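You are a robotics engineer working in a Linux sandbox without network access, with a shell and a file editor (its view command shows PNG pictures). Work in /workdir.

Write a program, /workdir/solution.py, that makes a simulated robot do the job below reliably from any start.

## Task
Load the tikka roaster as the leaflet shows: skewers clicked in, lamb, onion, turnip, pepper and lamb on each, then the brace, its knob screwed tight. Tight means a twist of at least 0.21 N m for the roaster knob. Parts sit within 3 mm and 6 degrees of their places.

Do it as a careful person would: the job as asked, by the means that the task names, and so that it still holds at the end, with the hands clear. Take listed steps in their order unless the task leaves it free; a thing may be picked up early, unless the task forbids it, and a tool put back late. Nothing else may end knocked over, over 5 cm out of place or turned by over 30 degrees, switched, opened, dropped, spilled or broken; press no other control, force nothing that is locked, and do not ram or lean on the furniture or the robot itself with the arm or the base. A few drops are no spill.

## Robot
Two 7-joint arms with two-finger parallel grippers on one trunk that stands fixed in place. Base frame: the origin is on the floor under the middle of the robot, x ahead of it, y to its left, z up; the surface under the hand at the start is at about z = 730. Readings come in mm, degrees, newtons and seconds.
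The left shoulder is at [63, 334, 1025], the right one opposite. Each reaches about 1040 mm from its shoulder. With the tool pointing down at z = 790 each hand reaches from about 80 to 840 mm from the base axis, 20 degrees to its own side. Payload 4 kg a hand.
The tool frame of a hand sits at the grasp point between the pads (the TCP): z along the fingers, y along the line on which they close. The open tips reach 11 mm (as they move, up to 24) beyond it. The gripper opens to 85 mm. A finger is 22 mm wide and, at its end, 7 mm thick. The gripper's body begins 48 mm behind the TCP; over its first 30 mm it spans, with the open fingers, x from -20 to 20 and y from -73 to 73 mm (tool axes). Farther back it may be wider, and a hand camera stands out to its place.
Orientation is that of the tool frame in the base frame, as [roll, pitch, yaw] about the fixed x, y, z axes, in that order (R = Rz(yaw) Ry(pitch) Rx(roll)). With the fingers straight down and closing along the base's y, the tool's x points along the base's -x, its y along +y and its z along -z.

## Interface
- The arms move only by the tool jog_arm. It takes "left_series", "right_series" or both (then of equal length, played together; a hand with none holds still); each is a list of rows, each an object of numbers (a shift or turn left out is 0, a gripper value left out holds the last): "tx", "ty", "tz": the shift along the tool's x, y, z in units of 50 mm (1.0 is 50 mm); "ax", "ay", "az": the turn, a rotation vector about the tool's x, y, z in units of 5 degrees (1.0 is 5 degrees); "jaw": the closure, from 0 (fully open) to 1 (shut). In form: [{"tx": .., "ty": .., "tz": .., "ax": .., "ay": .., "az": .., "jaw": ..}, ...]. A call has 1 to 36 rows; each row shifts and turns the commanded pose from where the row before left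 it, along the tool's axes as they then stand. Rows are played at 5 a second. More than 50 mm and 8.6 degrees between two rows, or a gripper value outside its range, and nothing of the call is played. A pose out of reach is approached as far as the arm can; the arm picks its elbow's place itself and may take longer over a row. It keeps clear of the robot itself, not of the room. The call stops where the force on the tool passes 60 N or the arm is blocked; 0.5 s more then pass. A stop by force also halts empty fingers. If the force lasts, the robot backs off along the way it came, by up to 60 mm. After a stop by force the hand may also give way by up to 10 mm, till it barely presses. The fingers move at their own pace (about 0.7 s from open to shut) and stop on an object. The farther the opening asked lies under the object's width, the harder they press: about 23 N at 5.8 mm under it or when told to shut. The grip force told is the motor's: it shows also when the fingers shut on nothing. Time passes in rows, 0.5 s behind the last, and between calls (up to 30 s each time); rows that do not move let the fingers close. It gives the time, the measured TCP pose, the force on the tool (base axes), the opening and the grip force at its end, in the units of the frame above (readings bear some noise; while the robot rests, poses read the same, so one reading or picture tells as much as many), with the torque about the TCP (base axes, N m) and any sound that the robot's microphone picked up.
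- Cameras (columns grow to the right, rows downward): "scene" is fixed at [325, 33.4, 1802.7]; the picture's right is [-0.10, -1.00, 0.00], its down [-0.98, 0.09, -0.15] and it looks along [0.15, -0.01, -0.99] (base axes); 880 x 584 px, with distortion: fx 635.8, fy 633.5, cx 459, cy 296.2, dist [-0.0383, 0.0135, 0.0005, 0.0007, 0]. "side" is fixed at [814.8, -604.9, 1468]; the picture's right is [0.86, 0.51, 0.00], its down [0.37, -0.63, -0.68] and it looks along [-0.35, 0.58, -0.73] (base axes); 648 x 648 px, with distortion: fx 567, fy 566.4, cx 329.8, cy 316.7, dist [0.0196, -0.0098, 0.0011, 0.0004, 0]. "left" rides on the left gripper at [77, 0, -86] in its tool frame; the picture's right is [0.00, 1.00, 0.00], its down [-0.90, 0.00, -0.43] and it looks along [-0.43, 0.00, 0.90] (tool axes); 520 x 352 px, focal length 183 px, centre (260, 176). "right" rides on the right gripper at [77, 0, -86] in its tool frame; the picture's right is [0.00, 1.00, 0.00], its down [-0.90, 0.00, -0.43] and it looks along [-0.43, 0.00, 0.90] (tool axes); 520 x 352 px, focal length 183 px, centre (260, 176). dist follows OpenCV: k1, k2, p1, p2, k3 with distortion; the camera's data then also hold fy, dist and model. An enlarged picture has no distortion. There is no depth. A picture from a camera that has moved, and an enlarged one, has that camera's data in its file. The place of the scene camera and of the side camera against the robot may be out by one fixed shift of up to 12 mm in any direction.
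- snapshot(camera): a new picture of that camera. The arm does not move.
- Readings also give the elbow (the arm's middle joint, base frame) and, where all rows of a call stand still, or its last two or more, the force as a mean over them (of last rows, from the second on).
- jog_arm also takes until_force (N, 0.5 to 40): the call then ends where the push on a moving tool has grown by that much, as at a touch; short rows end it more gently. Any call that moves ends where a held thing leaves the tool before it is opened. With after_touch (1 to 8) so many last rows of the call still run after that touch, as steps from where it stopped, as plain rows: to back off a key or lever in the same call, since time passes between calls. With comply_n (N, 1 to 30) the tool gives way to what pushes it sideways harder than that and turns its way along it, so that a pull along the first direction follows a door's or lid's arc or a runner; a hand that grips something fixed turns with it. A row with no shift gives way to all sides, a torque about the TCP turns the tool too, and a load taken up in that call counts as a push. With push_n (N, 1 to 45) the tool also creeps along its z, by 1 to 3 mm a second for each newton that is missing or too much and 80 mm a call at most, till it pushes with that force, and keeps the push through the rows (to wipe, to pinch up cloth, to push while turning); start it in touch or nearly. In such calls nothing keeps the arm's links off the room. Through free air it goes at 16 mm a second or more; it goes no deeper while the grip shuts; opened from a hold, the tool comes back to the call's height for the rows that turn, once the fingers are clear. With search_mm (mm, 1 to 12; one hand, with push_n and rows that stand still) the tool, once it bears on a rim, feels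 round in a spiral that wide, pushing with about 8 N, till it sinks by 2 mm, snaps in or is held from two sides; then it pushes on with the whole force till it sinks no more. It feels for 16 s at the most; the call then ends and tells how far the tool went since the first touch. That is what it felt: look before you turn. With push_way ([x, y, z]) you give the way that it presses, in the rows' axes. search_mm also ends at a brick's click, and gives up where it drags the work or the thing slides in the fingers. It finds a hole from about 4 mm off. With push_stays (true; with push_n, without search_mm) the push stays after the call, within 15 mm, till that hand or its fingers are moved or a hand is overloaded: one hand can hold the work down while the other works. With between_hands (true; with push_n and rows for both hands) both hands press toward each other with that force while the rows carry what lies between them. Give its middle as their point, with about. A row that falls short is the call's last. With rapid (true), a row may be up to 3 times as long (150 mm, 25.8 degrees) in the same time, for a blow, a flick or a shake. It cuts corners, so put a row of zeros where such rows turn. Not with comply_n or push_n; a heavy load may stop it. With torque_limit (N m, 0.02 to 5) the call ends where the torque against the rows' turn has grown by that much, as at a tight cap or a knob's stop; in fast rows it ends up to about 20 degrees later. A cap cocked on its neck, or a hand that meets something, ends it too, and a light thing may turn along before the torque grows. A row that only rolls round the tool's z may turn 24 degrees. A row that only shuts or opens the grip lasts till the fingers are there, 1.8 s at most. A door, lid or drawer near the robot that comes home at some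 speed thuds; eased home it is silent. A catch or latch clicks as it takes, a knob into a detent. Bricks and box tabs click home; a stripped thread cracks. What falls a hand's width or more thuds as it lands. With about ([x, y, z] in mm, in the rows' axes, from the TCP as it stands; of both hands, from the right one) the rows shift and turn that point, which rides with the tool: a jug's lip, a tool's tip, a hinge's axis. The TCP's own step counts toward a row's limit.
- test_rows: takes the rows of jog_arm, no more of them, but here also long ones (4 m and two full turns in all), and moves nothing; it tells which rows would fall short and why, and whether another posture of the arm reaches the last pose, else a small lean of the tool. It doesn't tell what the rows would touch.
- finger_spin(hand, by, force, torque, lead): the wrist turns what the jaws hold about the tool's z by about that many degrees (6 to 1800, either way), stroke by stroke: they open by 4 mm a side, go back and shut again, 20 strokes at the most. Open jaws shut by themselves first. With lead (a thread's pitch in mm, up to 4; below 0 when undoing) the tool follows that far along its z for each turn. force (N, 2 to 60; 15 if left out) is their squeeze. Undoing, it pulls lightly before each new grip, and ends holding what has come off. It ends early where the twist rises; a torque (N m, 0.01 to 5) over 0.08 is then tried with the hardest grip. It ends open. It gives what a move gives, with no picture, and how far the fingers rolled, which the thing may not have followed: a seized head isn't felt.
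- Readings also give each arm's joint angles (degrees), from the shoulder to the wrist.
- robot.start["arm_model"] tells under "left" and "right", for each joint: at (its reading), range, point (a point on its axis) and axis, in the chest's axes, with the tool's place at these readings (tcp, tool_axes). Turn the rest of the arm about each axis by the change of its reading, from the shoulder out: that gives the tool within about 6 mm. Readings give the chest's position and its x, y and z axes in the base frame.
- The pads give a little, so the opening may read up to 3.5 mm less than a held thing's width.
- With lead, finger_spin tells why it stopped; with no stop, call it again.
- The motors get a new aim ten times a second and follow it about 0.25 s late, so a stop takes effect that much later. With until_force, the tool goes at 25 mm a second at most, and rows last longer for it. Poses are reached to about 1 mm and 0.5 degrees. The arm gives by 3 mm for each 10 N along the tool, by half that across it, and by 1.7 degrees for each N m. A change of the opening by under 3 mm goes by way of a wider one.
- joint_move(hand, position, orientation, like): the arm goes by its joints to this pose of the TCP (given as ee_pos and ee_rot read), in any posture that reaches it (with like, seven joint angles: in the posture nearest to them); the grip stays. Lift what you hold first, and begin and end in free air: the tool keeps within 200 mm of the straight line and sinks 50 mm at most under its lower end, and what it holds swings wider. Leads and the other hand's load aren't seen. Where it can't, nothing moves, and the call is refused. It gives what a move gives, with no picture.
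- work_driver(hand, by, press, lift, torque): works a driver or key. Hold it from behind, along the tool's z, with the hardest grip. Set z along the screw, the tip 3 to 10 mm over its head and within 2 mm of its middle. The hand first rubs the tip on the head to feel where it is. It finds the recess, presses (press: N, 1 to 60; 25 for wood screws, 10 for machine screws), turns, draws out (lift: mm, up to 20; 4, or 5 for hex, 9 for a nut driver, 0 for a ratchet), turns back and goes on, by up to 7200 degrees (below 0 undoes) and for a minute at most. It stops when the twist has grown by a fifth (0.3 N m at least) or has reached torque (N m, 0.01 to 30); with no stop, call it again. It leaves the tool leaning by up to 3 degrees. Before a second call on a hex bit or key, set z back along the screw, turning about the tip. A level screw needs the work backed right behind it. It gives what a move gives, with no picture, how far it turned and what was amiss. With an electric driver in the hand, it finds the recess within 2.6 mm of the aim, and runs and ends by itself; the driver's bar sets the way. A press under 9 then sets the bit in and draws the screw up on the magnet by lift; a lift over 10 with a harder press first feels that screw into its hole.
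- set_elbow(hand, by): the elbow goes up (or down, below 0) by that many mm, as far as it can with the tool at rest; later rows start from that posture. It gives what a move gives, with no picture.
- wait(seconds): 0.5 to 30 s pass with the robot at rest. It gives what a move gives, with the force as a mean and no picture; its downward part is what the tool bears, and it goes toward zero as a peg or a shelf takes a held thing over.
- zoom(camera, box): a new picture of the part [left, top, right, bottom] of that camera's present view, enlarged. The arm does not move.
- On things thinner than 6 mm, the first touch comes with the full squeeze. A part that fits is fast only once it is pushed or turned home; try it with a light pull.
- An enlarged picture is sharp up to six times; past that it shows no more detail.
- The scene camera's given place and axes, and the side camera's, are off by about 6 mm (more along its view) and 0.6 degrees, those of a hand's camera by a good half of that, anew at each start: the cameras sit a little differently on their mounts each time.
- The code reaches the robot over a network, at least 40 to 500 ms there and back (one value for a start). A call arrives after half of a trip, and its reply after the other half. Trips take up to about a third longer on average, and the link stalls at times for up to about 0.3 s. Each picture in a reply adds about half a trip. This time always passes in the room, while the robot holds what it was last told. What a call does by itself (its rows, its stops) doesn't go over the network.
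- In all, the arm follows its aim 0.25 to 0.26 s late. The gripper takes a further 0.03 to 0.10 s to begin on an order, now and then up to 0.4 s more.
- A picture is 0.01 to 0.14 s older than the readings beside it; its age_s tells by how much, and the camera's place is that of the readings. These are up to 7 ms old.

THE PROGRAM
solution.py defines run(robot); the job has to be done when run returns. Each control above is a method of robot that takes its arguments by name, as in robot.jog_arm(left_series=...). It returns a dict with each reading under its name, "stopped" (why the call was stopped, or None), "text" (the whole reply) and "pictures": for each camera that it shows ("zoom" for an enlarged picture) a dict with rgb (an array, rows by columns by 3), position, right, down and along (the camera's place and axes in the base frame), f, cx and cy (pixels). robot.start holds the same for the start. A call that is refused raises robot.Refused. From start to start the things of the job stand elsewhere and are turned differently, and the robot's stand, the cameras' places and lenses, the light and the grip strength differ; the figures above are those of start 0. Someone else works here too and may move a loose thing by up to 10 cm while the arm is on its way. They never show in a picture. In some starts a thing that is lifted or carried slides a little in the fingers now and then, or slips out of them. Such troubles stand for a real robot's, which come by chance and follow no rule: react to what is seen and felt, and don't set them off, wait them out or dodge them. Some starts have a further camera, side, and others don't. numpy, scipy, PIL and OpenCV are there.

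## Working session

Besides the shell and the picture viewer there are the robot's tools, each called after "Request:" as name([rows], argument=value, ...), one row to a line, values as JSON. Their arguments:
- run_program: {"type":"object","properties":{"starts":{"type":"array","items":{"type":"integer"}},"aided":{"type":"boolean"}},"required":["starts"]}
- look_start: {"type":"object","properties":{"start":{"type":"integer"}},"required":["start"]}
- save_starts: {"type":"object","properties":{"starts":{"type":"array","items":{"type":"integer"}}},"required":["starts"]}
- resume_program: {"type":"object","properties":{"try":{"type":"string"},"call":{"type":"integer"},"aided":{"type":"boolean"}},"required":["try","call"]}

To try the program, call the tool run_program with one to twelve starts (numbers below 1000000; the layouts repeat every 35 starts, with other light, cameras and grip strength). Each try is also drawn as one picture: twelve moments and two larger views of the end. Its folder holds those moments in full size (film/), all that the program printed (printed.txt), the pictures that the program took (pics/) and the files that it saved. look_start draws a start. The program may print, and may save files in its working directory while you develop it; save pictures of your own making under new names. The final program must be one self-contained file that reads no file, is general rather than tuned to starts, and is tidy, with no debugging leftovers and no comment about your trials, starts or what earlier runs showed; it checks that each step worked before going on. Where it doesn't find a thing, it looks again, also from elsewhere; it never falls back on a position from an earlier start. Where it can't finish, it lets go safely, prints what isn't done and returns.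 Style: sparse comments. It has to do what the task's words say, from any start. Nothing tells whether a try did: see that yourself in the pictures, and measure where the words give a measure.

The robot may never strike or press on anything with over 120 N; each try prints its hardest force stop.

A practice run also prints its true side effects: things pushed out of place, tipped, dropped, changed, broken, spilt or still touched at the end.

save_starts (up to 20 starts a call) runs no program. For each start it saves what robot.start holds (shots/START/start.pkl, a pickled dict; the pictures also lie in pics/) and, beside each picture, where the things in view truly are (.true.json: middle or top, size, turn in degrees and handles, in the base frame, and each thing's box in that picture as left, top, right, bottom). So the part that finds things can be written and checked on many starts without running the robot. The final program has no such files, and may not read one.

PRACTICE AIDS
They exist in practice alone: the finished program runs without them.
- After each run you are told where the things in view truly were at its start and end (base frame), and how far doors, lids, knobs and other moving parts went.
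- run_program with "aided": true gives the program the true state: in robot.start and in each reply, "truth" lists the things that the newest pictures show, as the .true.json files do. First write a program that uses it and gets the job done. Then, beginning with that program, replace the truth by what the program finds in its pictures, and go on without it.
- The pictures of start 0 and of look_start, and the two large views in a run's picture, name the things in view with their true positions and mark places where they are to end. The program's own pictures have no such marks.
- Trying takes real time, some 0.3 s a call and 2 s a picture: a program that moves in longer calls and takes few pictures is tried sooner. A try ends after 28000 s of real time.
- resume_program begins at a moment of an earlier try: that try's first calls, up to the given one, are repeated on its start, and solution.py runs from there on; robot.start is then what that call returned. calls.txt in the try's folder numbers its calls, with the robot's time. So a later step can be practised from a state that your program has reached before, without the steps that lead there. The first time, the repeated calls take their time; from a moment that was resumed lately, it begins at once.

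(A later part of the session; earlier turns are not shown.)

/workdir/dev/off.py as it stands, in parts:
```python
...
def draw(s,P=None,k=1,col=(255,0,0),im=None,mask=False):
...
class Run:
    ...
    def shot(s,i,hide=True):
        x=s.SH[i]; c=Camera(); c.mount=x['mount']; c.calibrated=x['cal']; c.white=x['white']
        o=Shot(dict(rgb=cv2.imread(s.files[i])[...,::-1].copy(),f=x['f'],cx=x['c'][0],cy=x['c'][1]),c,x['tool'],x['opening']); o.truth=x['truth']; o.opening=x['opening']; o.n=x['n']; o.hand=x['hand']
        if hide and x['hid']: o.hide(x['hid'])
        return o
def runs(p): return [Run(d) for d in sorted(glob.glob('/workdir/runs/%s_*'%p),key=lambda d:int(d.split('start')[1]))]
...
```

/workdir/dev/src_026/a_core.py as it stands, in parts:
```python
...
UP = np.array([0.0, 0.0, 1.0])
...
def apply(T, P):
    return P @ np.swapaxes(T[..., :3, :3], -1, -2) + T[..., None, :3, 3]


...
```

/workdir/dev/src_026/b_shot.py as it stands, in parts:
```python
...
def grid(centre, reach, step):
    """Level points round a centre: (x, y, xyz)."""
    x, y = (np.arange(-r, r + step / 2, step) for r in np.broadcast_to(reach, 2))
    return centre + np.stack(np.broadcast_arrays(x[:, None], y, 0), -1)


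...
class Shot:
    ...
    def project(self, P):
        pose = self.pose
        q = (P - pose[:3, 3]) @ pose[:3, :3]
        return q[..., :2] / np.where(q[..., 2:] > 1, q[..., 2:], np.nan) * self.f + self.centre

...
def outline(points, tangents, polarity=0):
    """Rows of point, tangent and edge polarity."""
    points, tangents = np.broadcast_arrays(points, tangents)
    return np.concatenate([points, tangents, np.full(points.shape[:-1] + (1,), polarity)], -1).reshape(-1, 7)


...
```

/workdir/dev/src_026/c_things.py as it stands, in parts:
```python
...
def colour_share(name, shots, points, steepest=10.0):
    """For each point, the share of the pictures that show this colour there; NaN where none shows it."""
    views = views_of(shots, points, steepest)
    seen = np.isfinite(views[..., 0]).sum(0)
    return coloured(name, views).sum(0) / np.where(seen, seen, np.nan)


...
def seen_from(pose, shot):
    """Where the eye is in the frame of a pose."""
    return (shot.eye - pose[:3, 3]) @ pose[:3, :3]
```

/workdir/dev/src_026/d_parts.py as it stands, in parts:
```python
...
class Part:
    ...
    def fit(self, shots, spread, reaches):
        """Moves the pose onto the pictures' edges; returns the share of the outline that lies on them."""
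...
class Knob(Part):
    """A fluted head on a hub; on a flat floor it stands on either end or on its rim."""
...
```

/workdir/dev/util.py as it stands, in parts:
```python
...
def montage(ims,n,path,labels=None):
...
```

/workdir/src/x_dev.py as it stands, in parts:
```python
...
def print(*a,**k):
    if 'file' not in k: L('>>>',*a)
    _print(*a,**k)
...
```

Request:
run_program(starts=[0,2,4,7,10,13,15,20,21,24,25,26], aided=true)

```text
start 0: the program ran to its end; ended at 570 s after 352 calls; force stops 0; side effects: none; picture: runs/026_start0/film.png
truly, at the start (base frame, mm): roaster base middle [570.0, 80.0, 815.0], turned -90.0 degrees; pierced lamb piece middle [551.0, 186.0, 746.0], turned -168.0 degrees; pierced lamb piece middle [481.0, 407.0, 752.0], turned -137.0 degrees; pierced lamb piece middle [555.0, 320.0, 752.0], turned -94.0 degrees; pierced onion piece middle [425.0, -210.0, 738.0], turned -45.0 degrees; pierced onion piece middle [311.0, -163.0, 738.0], turned -173.0 degrees; pierced onion piece middle [387.0, 199.0, 738.0], turned 138.0 degrees; pierced turnip piece middle [637.0, -295.0, 740.0], turned 175.0 degrees; pierced turnip piece middle [370.0, -48.0, 740.0], turned -120.0 degrees; pierced turnip piece middle [595.0, -52.0, 749.0], turned 170.0 degrees; pierced pepper piece middle [375.0, 70.0, 737.0], turned -163.0 degrees; pierced pepper piece middle [762.0, -281.0, 737.0], turned -62.0 degrees; pierced pepper piece middle [394.0, -135.0, 737.0], turned -63.0 degrees; pierced lamb piece middle [425.0, 317.0, 743.0], turned 166.0 degrees; pierced lamb piece middle [715.0, 120.0, 743.0], turned 99.0 degrees; pierced lamb piece middle [898.0, 296.0, 743.0], turned -24.0 degrees
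truly, at the end (base frame, mm): roaster base middle [569.0, 80.0, 815.0], turned -90.0 degrees; pierced lamb piece middle [551.0, 186.0, 746.0], turned -169.0 degrees; pierced lamb piece middle [481.0, 407.0, 752.0], turned -137.0 degrees; pierced lamb piece middle [555.0, 320.0, 752.0], turned -94.0 degrees; pierced onion piece middle [425.0, -210.0, 738.0], turned -45.0 degrees; pierced onion piece middle [311.0, -164.0, 738.0], turned -174.0 degrees; pierced onion piece middle [387.0, 199.0, 738.0], turned 138.0 degrees; pierced turnip piece middle [637.0, -295.0, 740.0], turned 175.0 degrees; pierced turnip piece middle [370.0, -48.0, 740.0], turned -120.0 degrees; pierced turnip piece middle [595.0, -52.0, 749.0], turned 170.0 degrees; pierced pepper piece middle [375.0, 70.0, 737.0], turned -163.0 degrees; pierced pepper piece middle [762.0, -281.0, 737.0], turned -62.0 degrees; pierced pepper piece middle [394.0, -135.0, 737.0], turned -63.0 degrees; pierced lamb piece middle [425.0, 317.0, 743.0], turned 166.0 degrees; pierced lamb piece middle [715.0, 120.0, 743.0], turned 99.0 degrees; pierced lamb piece middle [898.0, 296.0, 743.0], turned -24.0 degrees

start 2: the program ran to its end; ended at 1260 s after 601 calls; force stops 0; side effects: none; picture: runs/026_start2/film.png
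truly, at the start (base frame, mm): roaster base middle [570.0, 130.0, 815.0], turned -90.0 degrees; pierced lamb piece middle [508.0, 361.0, 752.0], turned 12.0 degrees; pierced lamb piece middle [341.0, 316.0, 743.0], turned -135.0 degrees; pierced lamb piece middle [709.0, 482.0, 743.0], turned 148.0 degrees; pierced onion piece middle [716.0, 99.0, 738.0], turned 45.0 degrees; pierced onion piece middle [620.0, -244.0, 738.0], turned 40.0 degrees; pierced onion piece middle [515.0, -76.0, 747.0], turned 74.0 degrees; pierced turnip piece middle [675.0, -116.0, 747.0], turned 49.0 degrees; pierced turnip piece middle [721.0, 8.0, 740.0], turned -154.0 degrees; pierced turnip piece middle [538.0, -246.0, 740.0], turned 85.0 degrees; pierced pepper piece middle [351.0, 19.0, 737.0], turned 174.0 degrees; pierced pepper piece middle [404.0, 148.0, 737.0], turned -159.0 degrees; pierced pepper piece middle [386.0, -245.0, 737.0], turned 52.0 degrees; pierced lamb piece middle [529.0, 279.0, 752.0], turned 72.0 degrees; pierced lamb piece middle [423.0, 388.0, 743.0], turned 66.0 degrees; pierced lamb piece middle [602.0, 340.0, 752.0], turned -115.0 degrees
truly, at the end (base frame, mm): roaster base middle [570.0, 130.0, 815.0], turned -90.0 degrees; pierced lamb piece middle [508.0, 361.0, 752.0], turned 12.0 degrees; pierced lamb piece middle [341.0, 316.0, 743.0], turned -135.0 degrees; pierced lamb piece middle [709.0, 482.0, 743.0], turned 148.0 degrees; pierced onion piece middle [716.0, 99.0, 738.0], turned 45.0 degrees; pierced onion piece middle [620.0, -244.0, 738.0], turned 40.0 degrees; pierced onion piece middle [515.0, -76.0, 747.0], turned 74.0 degrees; pierced turnip piece middle [675.0, -116.0, 747.0], turned 49.0 degrees; pierced turnip piece middle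 [721.0, 8.0, 740.0], turned -154.0 degrees; pierced turnip piece middle [538.0, -246.0, 740.0], turned 85.0 degrees; pierced pepper piece middle [351.0, 19.0, 737.0], turned 174.0 degrees; pierced pepper piece middle [404.0, 148.0, 737.0], turned -159.0 degrees; pierced pepper piece middle [386.0, -245.0, 737.0], turned 52.0 degrees; pierced lamb piece middle [529.0, 279.0, 752.0], turned 72.0 degrees; pierced lamb piece middle [423.0, 388.0, 743.0], turned 66.0 degrees; pierced lamb piece middle [602.0, 340.0, 752.0], turned -115.0 degrees

start 4: the program ran to its end; ended at 627 s after 257 calls; force stops 0; side effects: none; picture: runs/026_start4/film.png
truly, at the start (base frame, mm): roaster base middle [566.0, 84.0, 815.0], turned -86.0 degrees; pierced lamb piece middle [354.0, 295.0, 743.0], turned -149.0 degrees; pierced lamb piece middle [725.0, 176.0, 743.0], turned 109.0 degrees; pierced lamb piece middle [851.0, 302.0, 743.0], turned -11.0 degrees; pierced onion piece middle [815.0, -291.0, 738.0], turned -68.0 degrees; pierced onion piece middle [710.0, -41.0, 738.0], turned -116.0 degrees; pierced onion piece middle [402.0, -164.0, 738.0], turned -142.0 degrees; pierced turnip piece middle [486.0, -307.0, 745.0], turned 158.0 degrees; pierced turnip piece middle [706.0, 49.0, 740.0], turned 31.0 degrees; pierced turnip piece middle [395.0, 80.0, 740.0], turned 136.0 degrees; pierced pepper piece middle [369.0, -234.0, 737.0], turned 121.0 degrees; pierced pepper piece middle [504.0, -187.0, 746.0], turned -89.0 degrees; pierced pepper piece middle [505.0, -119.0, 746.0], turned -12.0 degrees; pierced lamb piece middle [327.0, 212.0, 743.0], turned 109.0 degrees; pierced lamb piece middle [487.0, 432.0, 743.0], turned 173.0 degrees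; pierced lamb piece middle [728.0, 399.0, 743.0], turned 6.0 degrees
truly, at the end (base frame, mm): roaster base middle [566.0, 84.0, 815.0], turned -86.0 degrees; pierced lamb piece middle [354.0, 295.0, 743.0], turned -149.0 degrees; pierced lamb piece middle [725.0, 176.0, 743.0], turned 109.0 degrees; pierced lamb piece middle [851.0, 302.0, 743.0], turned -11.0 degrees; pierced onion piece middle [815.0, -291.0, 738.0], turned -68.0 degrees; pierced onion piece middle [710.0, -41.0, 738.0], turned -116.0 degrees; pierced onion piece middle [402.0, -164.0, 738.0], turned -142.0 degrees; pierced turnip piece middle [486.0, -307.0, 745.0], turned 158.0 degrees; pierced turnip piece middle [706.0, 49.0, 740.0], turned 31.0 degrees; pierced turnip piece middle [395.0, 80.0, 740.0], turned 136.0 degrees; pierced pepper piece middle [369.0, -234.0, 737.0], turned 121.0 degrees; pierced pepper piece middle [504.0, -187.0, 746.0], turned -89.0 degrees; pierced pepper piece middle [505.0, -119.0, 746.0], turned -12.0 degrees; pierced lamb piece middle [327.0, 212.0, 743.0], turned 109.0 degrees; pierced lamb piece middle [487.0, 432.0, 743.0], turned 173.0 degrees; pierced lamb piece middle [728.0, 399.0, 743.0], turned 6.0 degrees

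start 7: the program ran to its end; ended at 661 s after 268 calls; force stops 0; side effects: none; picture: runs/026_start7/film.png
truly, at the start (base frame, mm): roaster base middle [570.0, 80.0, 815.0], turned -90.0 degrees; pierced lamb piece middle [737.0, 125.0, 743.0], turned -163.0 degrees; pierced lamb piece middle [572.0, 218.0, 752.0], turned -1.0 degrees; pierced lamb piece middle [654.0, 439.0, 743.0], turned -156.0 degrees; pierced onion piece middle [428.0, -246.0, 738.0], turned -84.0 degrees; pierced onion piece middle [537.0, -295.0, 738.0], turned 12.0 degrees; pierced onion piece middle [573.0, -213.0, 747.0], turned -28.0 degrees; pierced turnip piece middle [341.0, 72.0, 740.0], turned 7.0 degrees; pierced turnip piece middle [683.0, -293.0, 740.0], turned -85.0 degrees; pierced turnip piece middle [557.0, -91.0, 749.0], turned 166.0 degrees; pierced pepper piece middle [431.0, -56.0, 737.0], turned 111.0 degrees; pierced pepper piece middle [769.0, -285.0, 737.0], turned 15.0 degrees; pierced pepper piece middle [708.0, 64.0, 737.0], turned 13.0 degrees; pierced lamb piece middle [385.0, 259.0, 743.0], turned -53.0 degrees; pierced lamb piece middle [595.0, 281.0, 752.0], turned 77.0 degrees; pierced lamb piece middle [309.0, 272.0, 743.0], turned -164.0 degrees
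truly, at the end (base frame, mm): roaster base middle [570.0, 80.0, 815.0], turned -90.0 degrees; pierced lamb piece middle [737.0, 125.0, 743.0], turned -163.0 degrees; pierced lamb piece middle [572.0, 218.0, 752.0], turned -1.0 degrees; pierced lamb piece middle [654.0, 439.0, 743.0], turned -156.0 degrees; pierced onion piece middle [428.0, -246.0, 738.0], turned -84.0 degrees; pierced onion piece middle [537.0, -295.0, 738.0], turned 12.0 degrees; pierced onion piece middle [573.0, -213.0, 747.0], turned -28.0 degrees; pierced turnip piece middle [341.0, 72.0, 740.0], turned 7.0 degrees; pierced turnip piece middle [683.0, -293.0, 740.0], turned -85.0 degrees; pierced turnip piece middle [557.0, -91.0, 749.0], turned 166.0 degrees; pierced pepper piece middle [431.0, -56.0, 737.0], turned 111.0 degrees; pierced pepper piece middle [769.0, -285.0, 737.0], turned 15.0 degrees; pierced pepper piece middle [708.0, 64.0, 737.0], turned 13.0 degrees; pierced lamb piece middle [385.0, 259.0, 743.0], turned -53.0 degrees; pierced lamb piece middle [595.0, 281.0, 752.0], turned 77.0 degrees; pierced lamb piece middle [309.0, 272.0, 743.0], turned -164.0 degrees

start 10: the program ran to its end; ended at 597 s after 346 calls; force stops 0; side effects: none; picture: runs/026_start10/film.png
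truly, at the start (base frame, mm): roaster base middle [579.0, 131.0, 815.0], turned -89.0 degrees; pierced lamb piece middle [895.0, 315.0, 743.0], turned 138.0 degrees; pierced lamb piece middle [397.0, 318.0, 743.0], turned 87.0 degrees; pierced lamb piece middle [487.0, 325.0, 752.0], turned 163.0 degrees; pierced onion piece middle [367.0, -39.0, 738.0], turned -38.0 degrees; pierced onion piece middle [859.0, -217.0, 738.0], turned -121.0 degrees; pierced onion piece middle [492.0, -69.0, 747.0], turned -144.0 degrees; pierced turnip piece middle [632.0, -154.0, 749.0], turned -141.0 degrees; pierced turnip piece middle [740.0, -219.0, 740.0], turned 115.0 degrees; pierced turnip piece middle [713.0, 129.0, 740.0], turned -75.0 degrees; pierced pepper piece middle [302.0, -69.0, 737.0], turned -176.0 degrees; pierced pepper piece middle [387.0, 115.0, 737.0], turned -44.0 degrees; pierced pepper piece middle [731.0, 67.0, 737.0], turned 10.0 degrees; pierced lamb piece middle [644.0, 316.0, 743.0], turned 142.0 degrees; pierced lamb piece middle [677.0, 485.0, 743.0], turned -78.0 degrees; pierced lamb piece middle [636.0, 416.0, 743.0], turned -42.0 degrees
truly, at the end (base frame, mm): roaster base middle [512.0, 90.0, 815.0], turned -88.0 degrees; pierced lamb piece middle [895.0, 315.0, 743.0], turned 138.0 degrees; pierced lamb piece middle [397.0, 318.0, 743.0], turned 87.0 degrees; pierced lamb piece middle [487.0, 325.0, 752.0], turned 163.0 degrees; pierced onion piece middle [367.0, -39.0, 738.0], turned -38.0 degrees; pierced onion piece middle [859.0, -217.0, 738.0], turned -121.0 degrees; pierced onion piece middle [492.0, -69.0, 747.0], turned -144.0 degrees; pierced turnip piece middle [632.0, -154.0, 749.0], turned -141.0 degrees; pierced turnip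 piece middle [740.0, -219.0, 740.0], turned 115.0 degrees; pierced turnip piece middle [713.0, 129.0, 740.0], turned -75.0 degrees; pierced pepper piece middle [302.0, -69.0, 737.0], turned -176.0 degrees; pierced pepper piece middle [387.0, 115.0, 737.0], turned -44.0 degrees; pierced pepper piece middle [731.0, 67.0, 737.0], turned 10.0 degrees; pierced lamb piece middle [644.0, 316.0, 743.0], turned 142.0 degrees; pierced lamb piece middle [677.0, 485.0, 743.0], turned -78.0 degrees; pierced lamb piece middle [636.0, 416.0, 743.0], turned -42.0 degrees

start 13: the program ran to its end; ended at 877 s after 563 calls; force stops 0; side effects: none; picture: runs/026_start13/film.png
truly, at the start (base frame, mm): roaster base middle [570.0, 80.0, 815.0], turned -90.0 degrees; pierced lamb piece middle [817.0, 340.0, 743.0], turned -140.0 degrees; pierced lamb piece middle [705.0, 425.0, 743.0], turned 14.0 degrees; pierced lamb piece middle [530.0, 272.0, 752.0], turned -85.0 degrees; pierced onion piece middle [335.0, 5.0, 738.0], turned -132.0 degrees; pierced onion piece middle [514.0, -152.0, 747.0], turned 95.0 degrees; pierced onion piece middle [561.0, -301.0, 738.0], turned 117.0 degrees; pierced turnip piece middle [708.0, 77.0, 740.0], turned 127.0 degrees; pierced turnip piece middle [536.0, -54.0, 749.0], turned -147.0 degrees; pierced turnip piece middle [727.0, 141.0, 740.0], turned 0.0 degrees; pierced pepper piece middle [374.0, -134.0, 737.0], turned -129.0 degrees; pierced pepper piece middle [718.0, 15.0, 737.0], turned -25.0 degrees; pierced pepper piece middle [401.0, 177.0, 737.0], turned -13.0 degrees; pierced lamb piece middle [377.0, 423.0, 743.0], turned 109.0 degrees; pierced lamb piece middle [519.0, 330.0, 752.0], turned -26.0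 degrees; pierced lamb piece middle [442.0, 438.0, 743.0], turned -104.0 degrees
truly, at the end (base frame, mm): roaster base middle [571.0, 82.0, 815.0], turned -90.0 degrees; pierced lamb piece middle [817.0, 340.0, 743.0], turned -140.0 degrees; pierced lamb piece middle [705.0, 425.0, 743.0], turned 14.0 degrees; pierced lamb piece middle [530.0, 272.0, 752.0], turned -85.0 degrees; pierced onion piece middle [335.0, 5.0, 738.0], turned -132.0 degrees; pierced onion piece middle [514.0, -152.0, 747.0], turned 95.0 degrees; pierced onion piece middle [561.0, -301.0, 738.0], turned 117.0 degrees; pierced turnip piece middle [706.0, 73.0, 740.0], turned 135.0 degrees; pierced turnip piece middle [535.0, -66.0, 749.0], turned -158.0 degrees; pierced turnip piece middle [727.0, 141.0, 740.0], turned 0.0 degrees; pierced pepper piece middle [374.0, -134.0, 737.0], turned -129.0 degrees; pierced pepper piece middle [718.0, 15.0, 737.0], turned -25.0 degrees; pierced pepper piece middle [401.0, 177.0, 737.0], turned -13.0 degrees; pierced lamb piece middle [377.0, 423.0, 743.0], turned 109.0 degrees; pierced lamb piece middle [519.0, 330.0, 752.0], turned -26.0 degrees; pierced lamb piece middle [442.0, 438.0, 743.0], turned -104.0 degrees

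start 15: the program ran to its end; ended at 919 s after 505 calls; force stops 0; side effects: none; picture: runs/026_start15/film.png
truly, at the start (base frame, mm): roaster base middle [570.0, 80.0, 815.0], turned -90.0 degrees; pierced lamb piece middle [384.0, -16.0, 743.0], turned -130.0 degrees; pierced lamb piece middle [610.0, 351.0, 752.0], turned 101.0 degrees; pierced lamb piece middle [411.0, 177.0, 743.0], turned 1.0 degrees; pierced onion piece middle [711.0, -275.0, 738.0], turned 69.0 degrees; pierced onion piece middle [533.0, -84.0, 747.0], turned -68.0 degrees; pierced onion piece middle [639.0, 216.0, 747.0], turned -144.0 degrees; pierced turnip piece middle [574.0, -252.0, 749.0], turned -119.0 degrees; pierced turnip piece middle [776.0, -266.0, 740.0], turned 0.0 degrees; pierced turnip piece middle [437.0, -79.0, 745.0], turned 98.0 degrees; pierced pepper piece middle [278.0, -31.0, 737.0], turned -33.0 degrees; pierced pepper piece middle [361.0, -287.0, 737.0], turned 114.0 degrees; pierced pepper piece middle [392.0, 65.0, 737.0], turned 108.0 degrees; pierced lamb piece middle [592.0, 450.0, 743.0], turned -142.0 degrees; pierced lamb piece middle [723.0, 13.0, 743.0], turned -78.0 degrees; pierced lamb piece middle [413.0, 380.0, 743.0], turned 31.0 degrees
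truly, at the end (base frame, mm): roaster base middle [570.0, 80.0, 815.0], turned -90.0 degrees; pierced lamb piece middle [384.0, -16.0, 743.0], turned -130.0 degrees; pierced lamb piece middle [610.0, 351.0, 752.0], turned 101.0 degrees; pierced lamb piece middle [411.0, 177.0, 743.0], turned 1.0 degrees; pierced onion piece middle [711.0, -275.0, 738.0], turned 69.0 degrees; pierced onion piece middle [533.0, -84.0, 747.0], turned -68.0 degrees; pierced onion piece middle [639.0, 216.0, 747.0], turned -144.0 degrees; pierced turnip piece middle [574.0, -252.0, 749.0], turned -119.0 degrees; pierced turnip piece middle [776.0, -266.0, 740.0], turned 0.0 degrees; pierced turnip piece middle [437.0, -79.0, 745.0], turned 98.0 degrees; pierced pepper piece middle [278.0, -31.0, 737.0], turned -33.0 degrees; pierced pepper piece middle [361.0, -287.0, 737.0], turned 114.0 degrees; pierced pepper piece middle [392.0, 65.0, 737.0], turned 108.0 degrees; pierced lamb piece middle [592.0, 450.0, 743.0], turned -142.0 degrees; pierced lamb piece middle [723.0, 13.0, 743.0], turned -78.0 degrees; pierced lamb piece middle [413.0, 380.0, 743.0], turned 31.0 degrees

start 20: the program ran to its end; ended at 712 s after 394 calls; force stops 0; side effects: none; picture: runs/026_start20/film.png
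truly, at the start (base frame, mm): roaster base middle [590.0, 83.0, 815.0], turned -91.0 degrees; pierced lamb piece middle [634.0, 354.0, 743.0], turned -161.0 degrees; pierced lamb piece middle [577.0, 455.0, 743.0], turned -177.0 degrees; pierced lamb piece middle [600.0, 254.0, 752.0], turned 142.0 degrees; pierced onion piece middle [830.0, -254.0, 738.0], turned -119.0 degrees; pierced onion piece middle [491.0, -271.0, 747.0], turned -20.0 degrees; pierced onion piece middle [449.0, -123.0, 745.0], turned 85.0 degrees; pierced turnip piece middle [620.0, -280.0, 749.0], turned 163.0 degrees; pierced turnip piece middle [560.0, -202.0, 749.0], turned 160.0 degrees; pierced turnip piece middle [721.0, -267.0, 740.0], turned 8.0 degrees; pierced pepper piece middle [314.0, 48.0, 737.0], turned -138.0 degrees; pierced pepper piece middle [375.0, -121.0, 737.0], turned -151.0 degrees; pierced pepper piece middle [406.0, -3.0, 737.0], turned -103.0 degrees; pierced lamb piece middle [399.0, 67.0, 743.0], turned 42.0 degrees; pierced lamb piece middle [347.0, 207.0, 743.0], turned 144.0 degrees; pierced lamb piece middle [566.0, 360.0, 752.0], turned 64.0 degrees
truly, at the end (base frame, mm): roaster base middle [599.0, 85.0, 815.0], turned -93.0 degrees; pierced lamb piece middle [634.0, 354.0, 743.0], turned -161.0 degrees; pierced lamb piece middle [577.0, 455.0, 743.0], turned -177.0 degrees; pierced lamb piece middle [600.0, 254.0, 752.0], turned 142.0 degrees; pierced onion piece middle [830.0, -254.0, 738.0], turned -119.0 degrees; pierced onion piece middle [491.0, -271.0, 747.0], turned -20.0 degrees; pierced onion piece middle [449.0, -123.0, 745.0], turned 85.0 degrees; pierced turnip piece middle [620.0, -280.0, 749.0], turned 163.0 degrees; pierced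 turnip piece middle [560.0, -202.0, 749.0], turned 160.0 degrees; pierced turnip piece middle [721.0, -267.0, 740.0], turned 8.0 degrees; pierced pepper piece middle [314.0, 48.0, 737.0], turned -138.0 degrees; pierced pepper piece middle [375.0, -121.0, 737.0], turned -151.0 degrees; pierced pepper piece middle [406.0, -3.0, 737.0], turned -103.0 degrees; pierced lamb piece middle [399.0, 67.0, 743.0], turned 42.0 degrees; pierced lamb piece middle [347.0, 207.0, 743.0], turned 144.0 degrees; pierced lamb piece middle [566.0, 360.0, 752.0], turned 64.0 degrees

start 21: the program ran to its end; ended at 519 s after 196 calls; force stops 0; side effects: none; picture: runs/026_start21/film.png
truly, at the start (base frame, mm): roaster base middle [561.0, 73.0, 815.0], turned -91.0 degrees; pierced lamb piece middle [612.0, 242.0, 752.0], turned -167.0 degrees; pierced lamb piece middle [715.0, 410.0, 743.0], turned -39.0 degrees; pierced lamb piece middle [814.0, 359.0, 743.0], turned -59.0 degrees; pierced onion piece middle [711.0, 2.0, 738.0], turned 144.0 degrees; pierced onion piece middle [610.0, -189.0, 747.0], turned -12.0 degrees; pierced onion piece middle [543.0, -303.0, 738.0], turned 10.0 degrees; pierced turnip piece middle [620.0, -92.0, 749.0], turned -132.0 degrees; pierced turnip piece middle [339.0, -64.0, 740.0], turned -67.0 degrees; pierced turnip piece middle [385.0, 50.0, 740.0], turned -136.0 degrees; pierced pepper piece middle [402.0, -67.0, 737.0], turned -77.0 degrees; pierced pepper piece middle [403.0, 125.0, 737.0], turned 17.0 degrees; pierced pepper piece middle [497.0, -87.0, 746.0], turned -11.0 degrees; pierced lamb piece middle [426.0, -8.0, 743.0], turned 82.0 degrees; pierced lamb piece middle [362.0, 239.0, 743.0], turned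 135.0 degrees; pierced lamb piece middle [485.0, 436.0, 743.0], turned 4.0 degrees
truly, at the end (base frame, mm): roaster base middle [561.0, 73.0, 815.0], turned -91.0 degrees; pierced lamb piece middle [612.0, 242.0, 752.0], turned -167.0 degrees; pierced lamb piece middle [715.0, 410.0, 743.0], turned -39.0 degrees; pierced lamb piece middle [814.0, 359.0, 743.0], turned -59.0 degrees; pierced onion piece middle [711.0, 2.0, 738.0], turned 144.0 degrees; pierced onion piece middle [610.0, -189.0, 747.0], turned -12.0 degrees; pierced onion piece middle [543.0, -303.0, 738.0], turned 10.0 degrees; pierced turnip piece middle [620.0, -92.0, 749.0], turned -132.0 degrees; pierced turnip piece middle [339.0, -64.0, 740.0], turned -67.0 degrees; pierced turnip piece middle [385.0, 50.0, 740.0], turned -136.0 degrees; pierced pepper piece middle [402.0, -67.0, 737.0], turned -77.0 degrees; pierced pepper piece middle [403.0, 125.0, 737.0], turned 17.0 degrees; pierced pepper piece middle [497.0, -87.0, 746.0], turned -11.0 degrees; pierced lamb piece middle [426.0, -8.0, 743.0], turned 82.0 degrees; pierced lamb piece middle [362.0, 239.0, 743.0], turned 135.0 degrees; pierced lamb piece middle [485.0, 436.0, 743.0], turned 4.0 degrees

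start 24: the program ran to its end; ended at 650 s after 255 calls; force stops 0; side effects: none; picture: runs/026_start24/film.png
truly, at the start (base frame, mm): roaster base middle [571.0, 72.0, 815.0], turned -85.0 degrees; pierced lamb piece middle [502.0, 236.0, 752.0], turned -24.0 degrees; pierced lamb piece middle [611.0, 355.0, 752.0], turned 36.0 degrees; pierced lamb piece middle [371.0, 124.0, 743.0], turned 57.0 degrees; pierced onion piece middle [535.0, -235.0, 747.0], turned 98.0 degrees; pierced onion piece middle [594.0, -162.0, 747.0], turned -178.0 degrees; pierced onion piece middle [627.0, -72.0, 747.0], turned 180.0 degrees; pierced turnip piece middle [654.0, -276.0, 740.0], turned -89.0 degrees; pierced turnip piece middle [386.0, -69.0, 740.0], turned 103.0 degrees; pierced turnip piece middle [740.0, 85.0, 740.0], turned -10.0 degrees; pierced pepper piece middle [561.0, -298.0, 737.0], turned -56.0 degrees; pierced pepper piece middle [399.0, -250.0, 737.0], turned 148.0 degrees; pierced pepper piece middle [375.0, 29.0, 737.0], turned -39.0 degrees; pierced lamb piece middle [598.0, 442.0, 743.0], turned 105.0 degrees; pierced lamb piece middle [301.0, 324.0, 743.0], turned -55.0 degrees; pierced lamb piece middle [383.0, 314.0, 743.0], turned 86.0 degrees
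truly, at the end (base frame, mm): roaster base middle [571.0, 72.0, 815.0], turned -85.0 degrees; pierced lamb piece middle [502.0, 236.0, 752.0], turned -24.0 degrees; pierced lamb piece middle [611.0, 355.0, 752.0], turned 36.0 degrees; pierced lamb piece middle [371.0, 124.0, 743.0], turned 57.0 degrees; pierced onion piece middle [535.0, -235.0, 747.0], turned 98.0 degrees; pierced onion piece middle [594.0, -162.0, 747.0], turned -178.0 degrees; pierced onion piece middle [627.0, -72.0, 747.0], turned 180.0 degrees; pierced turnip piece middle [654.0, -276.0, 740.0], turned -89.0 degrees; pierced turnip piece middle [386.0, -69.0, 740.0], turned 103.0 degrees; pierced turnip piece middle [740.0, 85.0, 740.0], turned -10.0 degrees; pierced pepper piece middle [561.0, -298.0, 737.0], turned -56.0 degrees; pierced pepper piece middle [399.0, -250.0, 737.0], turned 148.0 degrees; pierced pepper piece middle [375.0, 29.0, 737.0], turned -39.0 degrees; pierced lamb piece middle [598.0, 442.0, 743.0], turned 105.0 degrees; pierced lamb piece middle [301.0, 324.0, 743.0], turned -55.0 degrees; pierced lamb piece middle [383.0, 314.0, 743.0], turned 86.0 degrees

start 25: the program ran to its end; ended at 460 s after 252 calls; force stops 0; side effects: none; picture: runs/026_start25/film.png
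truly, at the start (base frame, mm): roaster base middle [569.0, 79.0, 815.0], turned -87.0 degrees; pierced lamb piece middle [537.0, 392.0, 752.0], turned -26.0 degrees; pierced lamb piece middle [431.0, 287.0, 752.0], turned -31.0 degrees; pierced lamb piece middle [368.0, 27.0, 743.0], turned 30.0 degrees; pierced onion piece middle [776.0, -271.0, 738.0], turned 66.0 degrees; pierced onion piece middle [497.0, -166.0, 747.0], turned -170.0 degrees; pierced onion piece middle [317.0, -168.0, 738.0], turned -114.0 degrees; pierced turnip piece middle [494.0, -308.0, 740.0], turned -9.0 degrees; pierced turnip piece middle [734.0, 20.0, 740.0], turned -9.0 degrees; pierced turnip piece middle [545.0, -112.0, 749.0], turned -54.0 degrees; pierced pepper piece middle [415.0, 100.0, 737.0], turned -166.0 degrees; pierced pepper piece middle [410.0, -40.0, 737.0], turned 108.0 degrees; pierced pepper piece middle [297.0, -88.0, 737.0], turned -120.0 degrees; pierced lamb piece middle [626.0, 235.0, 743.0], turned -77.0 degrees; pierced lamb piece middle [700.0, 421.0, 743.0], turned -101.0 degrees; pierced lamb piece middle [881.0, 290.0, 743.0], turned -92.0 degrees
truly, at the end (base frame, mm): roaster base middle [562.0, 82.0, 815.0], turned -88.0 degrees; pierced lamb piece middle [537.0, 392.0, 752.0], turned -26.0 degrees; pierced lamb piece middle [431.0, 287.0, 752.0], turned -31.0 degrees; pierced lamb piece middle [368.0, 27.0, 743.0], turned 30.0 degrees; pierced onion piece middle [776.0, -271.0, 738.0], turned 66.0 degrees; pierced onion piece middle [497.0, -166.0, 747.0], turned -170.0 degrees; pierced onion piece middle [317.0, -168.0, 738.0], turned -114.0 degrees; pierced turnip piece middle [494.0, -308.0, 740.0], turned -9.0 degrees; pierced turnip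 piece middle [734.0, 20.0, 740.0], turned -9.0 degrees; pierced turnip piece middle [545.0, -112.0, 749.0], turned -54.0 degrees; pierced pepper piece middle [415.0, 100.0, 737.0], turned -166.0 degrees; pierced pepper piece middle [410.0, -40.0, 737.0], turned 108.0 degrees; pierced pepper piece middle [297.0, -88.0, 737.0], turned -120.0 degrees; pierced lamb piece middle [626.0, 235.0, 743.0], turned -77.0 degrees; pierced lamb piece middle [700.0, 421.0, 743.0], turned -101.0 degrees; pierced lamb piece middle [881.0, 290.0, 743.0], turned -92.0 degrees

start 26: the program ran to its end; ended at 886 s after 519 calls; force stops 0; side effects: none; picture: runs/026_start26/film.png
truly, at the start (base frame, mm): roaster base middle [545.0, 83.0, 815.0], turned 84.0 degrees; pierced lamb piece middle [732.0, 444.0, 743.0], turned -56.0 degrees; pierced lamb piece middle [309.0, 172.0, 743.0], turned -73.0 degrees; pierced lamb piece middle [510.0, 243.0, 752.0], turned 168.0 degrees; pierced onion piece middle [378.0, -5.0, 738.0], turned -3.0 degrees; pierced onion piece middle [711.0, 109.0, 738.0], turned 87.0 degrees; pierced onion piece middle [389.0, -85.0, 738.0], turned -44.0 degrees; pierced turnip piece middle [880.0, -254.0, 740.0], turned -108.0 degrees; pierced turnip piece middle [385.0, 60.0, 740.0], turned 24.0 degrees; pierced turnip piece middle [705.0, -10.0, 740.0], turned 15.0 degrees; pierced pepper piece middle [497.0, -223.0, 746.0], turned 176.0 degrees; pierced pepper piece middle [555.0, -297.0, 737.0], turned 69.0 degrees; pierced pepper piece middle [407.0, -163.0, 737.0], turned -76.0 degrees; pierced lamb piece middle [573.0, 443.0, 743.0], turned -177.0 degrees; pierced lamb piece middle [577.0, 300.0, 752.0], turned 83.0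 degrees; pierced lamb piece middle [331.0, 305.0, 743.0], turned -46.0 degrees
truly, at the end (base frame, mm): roaster base middle [545.0, 83.0, 815.0], turned 84.0 degrees; pierced lamb piece middle [732.0, 444.0, 743.0], turned -56.0 degrees; pierced lamb piece middle [309.0, 172.0, 743.0], turned -73.0 degrees; pierced lamb piece middle [510.0, 243.0, 752.0], turned 168.0 degrees; pierced onion piece middle [378.0, -5.0, 738.0], turned -3.0 degrees; pierced onion piece middle [711.0, 109.0, 738.0], turned 87.0 degrees; pierced onion piece middle [389.0, -85.0, 738.0], turned -44.0 degrees; pierced turnip piece middle [880.0, -254.0, 740.0], turned -108.0 degrees; pierced turnip piece middle [385.0, 60.0, 740.0], turned 24.0 degrees; pierced turnip piece middle [705.0, -10.0, 740.0], turned 15.0 degrees; pierced pepper piece middle [497.0, -223.0, 746.0], turned 176.0 degrees; pierced pepper piece middle [555.0, -297.0, 737.0], turned 69.0 degrees; pierced pepper piece middle [407.0, -163.0, 737.0], turned -76.0 degrees; pierced lamb piece middle [573.0, 443.0, 743.0], turned -177.0 degrees; pierced lamb piece middle [577.0, 300.0, 752.0], turned 83.0 degrees; pierced lamb piece middle [331.0, 305.0, 743.0], turned -46.0 degrees
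```

```bash
cd /workdir; cat > dev/ov.sh <<'E'
#!/bin/bash
for d in $(ls -d /workdir/runs/$1_start* | sort -t t -k3 -n); do echo "== ${d##*start}: $(grep -E '>>>|CRASH|PUTDOWN|FORCED|LETGO|blocked' $d/log.txt | cut -c13-62 | tr '\n' '|' | sed 's/Trying again: //g; s/>>> //g; s/the //g; s/FORCED DROP/DROP/g; s/ left fingers\./ lost/g; s/; looking again\.//g; s/ where it was seen\./ there/g; s/  */ /g' | cut -c1-${2:-600})"; done
E
chmod +x dev/ov.sh; dev/ov.sh 026
```

```text
== 0: DROP brace [522.6 -32.3 966. ]|brace lost|DROP knob [413.2 121.9 959.5]|knob lost|fingers missed knob.|left hand didn't get where i|fingers missed knob.|left hand didn't get where i|fingers missed knob.|left hand didn't get where i|fingers missed knob.|left hand didn't get where i|fingers missed knob.|left hand didn't get where i|Stopped: next knob couldn't be fitted.|Not done: knob|
== 2: DROP brace [553.2 130.2 960.8]|brace lost|there is no safe grip on bra|there is no safe grip on bra|there is no safe grip on bra|there is no safe grip on bra|there is no safe grip on bra|there is no safe grip on bra|Stopped: no brace was found.|Not done: brace, knob|
== 4: DROP brace [511.3 -12.4 966.2]|brace lost|DROP knob [567.4 84.9 926.6]|knob lost|The roaster is loaded and its knob is tight.|
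== 7: DROP brace [563.2 80.6 946.2]|brace lost|The brace didn't go in|DROP knob [571.7 78.9 925.4]|knob lost|The roaster is loaded and its knob is tight.|
== 10: DROP brace [431.9 160.1 966.9]|brace lost|DROP knob [503.3 251.3 958.5]|knob lost|fingers missed knob.|left hand didn't get where i|fingers missed knob.|fingers missed knob.|left hand didn't get where i|fingers missed knob.|left hand didn't get where i|fingers missed knob.|left hand didn't get where i|fingers missed knob.|Stopped: next knob couldn't be fitted.|While standing back: left hand didn't get |Not done: knob|
== 13: DROP brace [689.3 311. 966.4]|brace lost|brace lost|knob isn't where it was seen|DROP knob [556.2 58.2 944.1]|knob lost|fingers missed knob.|fingers missed knob.|fingers missed knob.|left hand didn't get where i|knob isn't where it was seen|knob isn't where it was seen|knob isn't where it was seen|knob isn't where it was seen|knob isn't where it was seen|Stopped: next knob couldn't be fitted.|Not done: knob|
== 15: DROP brace [526.6 7.8 967.9]|brace lost|there is no safe grip on bra|there is no safe grip on bra|there is no safe grip on bra|there is no safe grip on bra|there is no safe grip on bra|Stopped: no brace was found.|Not done: brace, knob|
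== 20: DROP brace [494.6 206.2 970.7]|brace lost|DROP knob [583. 82.9 935. ]|knob lost|fingers missed knob.|fingers missed knob.|fingers missed knob.|fingers missed knob.|left hand didn't get where i|fingers missed knob.|fingers missed knob.|fingers missed knob.|fingers missed knob.|fingers missed knob.|Stopped: next knob couldn't be fitted.|Not done: knob|
== 21: DROP brace [560.5 73. 936.2]|brace lost|DROP knob [560.8 73.6 930.8]|knob lost|The roaster is loaded and its knob is tight.|
== 24: DROP brace [462.1 134.4 966. ]|brace lost|DROP knob [569.5 72. 927.7]|knob lost|The roaster is loaded and its knob is tight.|
== 25: DROP brace [570.9 79.5 940.6]|brace lost|DROP knob [496.4 204.8 959. ]|knob lost|fingers missed knob.|left hand didn't get where i|fingers missed knob.|left hand didn't get where i|fingers missed knob.|left hand didn't get where i|fingers missed knob.|left hand didn't get where i|fingers missed knob.|left hand didn't get where i|fingers missed knob.|Stopped: next knob couldn't be fitted.|While standing back: left hand didn't get |Not done: knob|
== 26: DROP brace [544.7 83.1 935.6]|brace lost|DROP knob [538. 126.1 941.1]|knob lost|there is no safe grip on kno|there is no safe grip on kno|there is no safe grip on kno|there is no safe grip on kno|Stopped: no knob was found.|Not done: knob|
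```

```bash
cd /workdir; for s in 0 10 20 25 13; do echo "== $s"; t=$(grep "FORCED DROP knob" runs/026_start$s/log.txt | awk '{print $1}'); awk -v t=$t '$1>t' runs/026_start$s/log.txt | grep -vE "swing|route|roaster q|locate knob False" | head -17 | cut -c1-165; done
```

```text
== 0
 427.2  236    jog_arm heard: thud | None [412.2 121.4 975.6] F [-0.2  0.6  0.1]
 427.2  236 >>> Trying again: the knob left the fingers.
 431.4  241   confirm knob True [0.6, 0.66] pic 66
 440.2  247   at grip off [-183.1 -333.4  163.1]
 441.7  248   grasp knob w 7.6 F 23.2 force [-2.   1.5  0.4]
 441.7  248   tighten False 0.0
 441.7  248 >>> Trying again: the fingers missed the knob.
 443.0  249    jog_arm | stopped in row 4 (left hand): the held thing left the tool [572.1  78.4 944.6] F [-0.2 -0.2  0.2]
 443.0  249 >>> Trying again: the left hand didn't get where it was sent.
 445.6  252   confirm knob True [0.74] pic 68
 445.6  252 SURVEY
 487.9  286   at grip off [-184.7 -332.6  163.1]
 489.5  287   grasp knob w 7.5 F 22.4 force [-0.5 -0.6 -0.3]
 489.5  287   tighten False 0.0
 489.5  287 >>> Trying again: the fingers missed the knob.
 490.8  288    jog_arm | stopped in row 4 (left hand): the held thing left the tool [571.7  80.6 944.8] F [-0.5 -0.7  0. ]
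 490.8  288 >>> Trying again: the left hand didn't get where it was sent.
== 10
 464.6  247    jog_arm heard: thud | None [503.3 250.9 974.1] F [-0.4 -0.5  0.4]
 464.6  247 >>> Trying again: the knob left the fingers.
 467.7  250   confirm knob True [0.64] pic 70
 475.3  255   at grip off [  84.1 -120.9  164.8]
 476.8  256   grasp knob w 7.7 F 25.9 force [ 0.6 -0.6 -0.2]
 476.8  256   tighten False 0.0
 476.8  256 >>> Trying again: the fingers missed the knob.
 478.1  257    jog_arm | stopped in row 3 (left hand): the held thing left the tool [522.   87.4 937.1] F [-0.6  0.6  0.8]
 478.1  257 >>> Trying again: the left hand didn't get where it was sent.
 480.8  260   confirm knob True [0.67] pic 72
 480.8  260 SURVEY
 525.1  293   at grip off [  84. -119.  166.]
 527.1  294   grasp knob w 0.0 F 19.5 force [-0.2  0.2  3. ]
 527.1  294   tighten False 0.0
 527.1  294 >>> Trying again: the fingers missed the knob.
 531.0  298   confirm knob True [0.6] pic 86
 541.0  305   at grip off [  85.  -120.6  163.6]
== 20
 470.2  231    jog_arm heard: thud | None [581.8  82.8 951.6] F [ 0.1  0.4 -0.7]
 470.2  231 >>> Trying again: the knob left the fingers.
 474.2  235   confirm knob True [0.75] pic 65
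 484.7  242   at grip off [-141.7  -36.5  163.5]
 486.5  243   grasp knob w 7.6 F 44.1 force [0.6 0.5 0.2]
 486.5  243   tighten False 0.0
 486.5  243 >>> Trying again: the fingers missed the knob.
 492.4  247   confirm knob True [0.71] pic 67
 502.9  254   at grip off [-141.4  -37.7  163.3]
 504.7  255   grasp knob w 7.6 F 42.8 force [-0.1  0.3 -0.5]
 504.7  255   tighten False 0.0
 504.7  255 >>> Trying again: the fingers missed the knob.
 510.6  259   confirm knob True [0.76] pic 69
 510.6  259 SURVEY
 558.7  293   at grip off [-139.   -39.5  164.4]
 560.5  294   grasp knob w 7.7 F 43.6 force [-2.1  0.2  0. ]
 560.5  294   tighten False 0.0
== 25
 355.3  179    jog_arm heard: thud | None [495.8 205.  976.4] F [-0.3  0.2 -0.4]
 355.3  179 >>> Trying again: the knob left the fingers.
 358.5  182   confirm knob True [0.82] pic 50
 369.4  189   at grip off [-145.6  -33.2  163.2]
 371.0  190   grasp knob w 7.7 F 26.9 force [-0.2  2.1 -0.3]
 371.0  190   tighten False 0.0
 371.0  190 >>> Trying again: the fingers missed the knob.
 372.5  191    jog_arm | stopped in row 4 (left hand): the held thing left the tool [572.1  78.3 951.8] F [ 0.3 -0.2 -0.1]
 372.5  191 >>> Trying again: the left hand didn't get where it was sent.
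 375.2  194   confirm knob True [0.71] pic 52
 385.9  201   at grip off [-147.9  -30.9  164.9]
 387.5  202   grasp knob w 7.5 F 26.6 force [ 1.  -2.1  0. ]
 387.5  202   tighten False 0.0
 387.5  202 >>> Trying again: the fingers missed the knob.
 388.8  203    jog_arm | stopped in row 3 (left hand): the held thing left the tool [565.9  83.1 933.2] F [0.3 1.1 0.6]
 388.8  203 >>> Trying again: the left hand didn't get where it was sent.
 391.6  206   confirm knob True [0.68] pic 54
== 13
 501.2  280    jog_arm heard: thud | None [555.5  57.2 961.1] F [ 0.5  1.2 -0.1]
 501.2  280 >>> Trying again: the knob left the fingers.
 503.3  283   confirm knob True [0.65] pic 84
 511.8  290   at grip off [244.6 -19.6 163.5]
 513.4  291   grasp knob w 7.7 F 37.9 force [ 2.7 -1.6  0.5]
 513.4  291   tighten False 0.0
 513.4  291 >>> Trying again: the fingers missed the knob.
 519.3  295   confirm knob True [0.65] pic 86
 519.3  295 SURVEY
 556.1  326   at grip off [245.1 -20.5 164.2]
 557.5  327   grasp knob w 7.6 F 38.1 force [-0.9 -2.  -0.4]
 557.5  327   tighten False 0.0
 557.5  327 >>> Trying again: the fingers missed the knob.
 562.6  331   confirm knob True [0.79] pic 100
 569.3  336   at grip off [244.9 -18.8 164.1]
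 570.9  337   grasp knob w 7.5 F 37.9 force [-0.4 -1.4 -0.6]
 570.9  337   tighten False 0.0
```

```bash
cd /workdir/dev; export OMP_NUM_THREADS=1 OPENBLAS_NUM_THREADS=1; cat > kc.py <<'E'
from off import *
for p in ('021','022','026'):
  for r in runs(p):
    o=[]
    for e in r.EV:
        if e['name']=='confirm' and e['kind']=='Knob' and e['res']:
            s=r.shot(e['shots'][0]); T=e['after']
            o.append('%.2f/%.2f'%tuple(np.nanmean(colour_share('black',[s],P)) for P in (grid(T[:3,3],7,1),apply(T,grid(-7*UP,2,1)))))
    if o: print(r.d[-11:],*o[:6],end=' | ')
E
python kc.py; cd ..; for s in 2 15 26; do echo; echo "== $s"; t=$(grep "FORCED DROP" runs/026_start$s/log.txt | tail -1 | awk '{print $1}'); awk -v t=$t '$1>t' runs/026_start$s/log.txt | grep -vE "swing|route|roaster q|locate knob False" | head -12 | cut -c1-165; done
```

```text
/022_start3 1.00/1.00 1.00/1.00 | /022_start7 1.00/1.00 1.00/1.00 | 022_start17 1.00/1.00 1.00/1.00 | 022_start24 0.97/1.00 1.00/1.00 | /026_start0 0.72/0.00 0.92/0.96 0.81/0.84 0.92/0.96 0.92/0.92 0.88/0.88 | /026_start4 1.00/1.00 1.00/1.00 | /026_start7 1.00/1.00 1.00/1.00 | 026_start10 0.92/0.88 0.96/0.92 0.95/1.00 0.92/0.96 0.94/0.96 0.92/0.96 | 026_start13 0.84/0.04 0.76/0.76 0.91/0.96 | 026_start20 0.96/0.96 0.94/0.96 1.00/1.00 0.96/0.96 0.96/1.00 0.96/1.00 | 026_start21 1.00/1.00 1.00/1.00 | 026_start24 1.00/1.00 1.00/1.00 | 026_start25 0.81/0.00 0.86/0.72 0.96/0.96 0.96/0.96 0.88/0.72 0.94/0.96 | 
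== 2
 339.4  160 >>> Trying again: the brace left the fingers.
 347.0  167   confirm brace False [0.78, 0.24] pic 47
 347.0  167 LOOK brace [553.2 130.2 961. ]
 371.6  180   found FallenBrace[556 146 753]0.4 pic 48 43s
 371.6  180 CHOOSE FallenBrace [555.8 146.3 752.6] doubt 0.38 lean 14 left 2
 371.6  180   picking brace cost 22.35 l [529.4 169.8 760.7] h-49 t19 open 26 held [30.7 -0.  19.2] skew -0  0.1s
 371.6  180 >>> Trying again: there is no safe grip on the brace.
 371.6  180 CHOOSE FallenBrace [555.8 146.3 752.6] doubt 0.63 lean 14 left 2
 371.6  180   picking brace cost 22.35 l [529.4 169.8 760.7] h-49 t19 open 26 held [30.7 -0.  19.2] skew -0  0.1s
 371.6  180 >>> Trying again: there is no safe grip on the brace.
 371.6  180 SURVEY
 420.6  205 SURVEY

== 15
 286.2  158    jog_arm heard: thud | None [494.4   7.9 974.1] F [-0.1  0.7 -0.1]
 286.2  158 >>> Trying again: the brace left the fingers.
 292.1  165   confirm brace False [0.67, 0.22] pic 47
 292.1  165 LOOK brace [526.6   8.  968.1]
 318.6  180   found FallenBrace[519  17 755]0.3 pic 48 38s
 318.6  180 CHOOSE FallenBrace [518.9  17.2 755.2] doubt 0.33 lean 13 left 2
 318.6  180   picking brace cost inf 0.1s
 318.6  180 >>> Trying again: there is no safe grip on the brace.
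 318.6  180 CHOOSE FallenBrace [518.9  17.2 755.2] doubt 0.58 lean 13 left 2
 318.6  180   picking brace cost inf 0.1s
 318.6  180 >>> Trying again: there is no safe grip on the brace.
 318.6  180 SURVEY

== 26
 367.0  183    jog_arm heard: thud | None [536.9 127.6 958.5] F [ 1.   0.9 -0.1]
 367.0  183 >>> Trying again: the knob left the fingers.
 373.8  190   confirm knob False [0.82, 0.75] pic 52
 373.8  190 LOOK knob [537.2 125.4 941.7]
 396.2  203   locate knob True [575.1  84.2 744.5] d [ 3.6 -0.3 -3.5] lean 177 [0.68, 0.32]  pic 56
 396.2  203   found Knob[575  84 745]0.3 pic 53 20s
 396.2  203 CHOOSE Knob [575.1  84.2 744.5] doubt 0.32 lean 177 left 1
 396.2  203   picking knob cost inf 1.2s
 396.2  203 >>> Trying again: there is no safe grip on the knob.
 396.2  203 CHOOSE Knob [575.1  84.2 744.5] doubt 0.57 lean 177 left 1
 396.2  203   picking knob cost inf 1.6s
 396.2  203 >>> Trying again: there is no safe grip on the knob.
```

```bash
cd /workdir/dev; export OMP_NUM_THREADS=1 OPENBLAS_NUM_THREADS=1; cat > kc2.py <<'E'
from off import *
ims=[];lab=[]
for nm,k in (('026_0',1),('026_10',0),('026_20',0),('026_25',1),('026_4',0),('022_24',0),('026_7',1),('026_21',0)):
    r=Run(nm); e=[e for e in r.EV if e['name']=='confirm' and e['kind']=='Knob' and e['res']][k]; s=r.shot(e['shots'][0]); T=e['after']
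    K=Knob(T); m=K.outline(seen_from(T,s)); im=draw(s,apply(T,m[::3,:3]),k=2); u=(s.project(T[:3,3])*2).astype(int)
    ims.append(np.pad(im,((150,150),(150,150),(0,0)))[u[1]:u[1]+300,u[0]:u[0]+300]); lab.append('%s %.2f'%(nm,Knob(T).fit([s],[1,1,1,.5,.5,.5],[2,1.5])))
for nm,i in (('026_2',50),('026_15',50),('026_26',55),('026_13',-1)):
    s=Run(nm).shot(i); ims.append(cv2.resize(draw(s)[:,84:436],(300,300))); lab.append(nm)
montage(ims,4,'/workdir/v/a.png',lab)
E
python kc2.py
```

```text
(no output)
```

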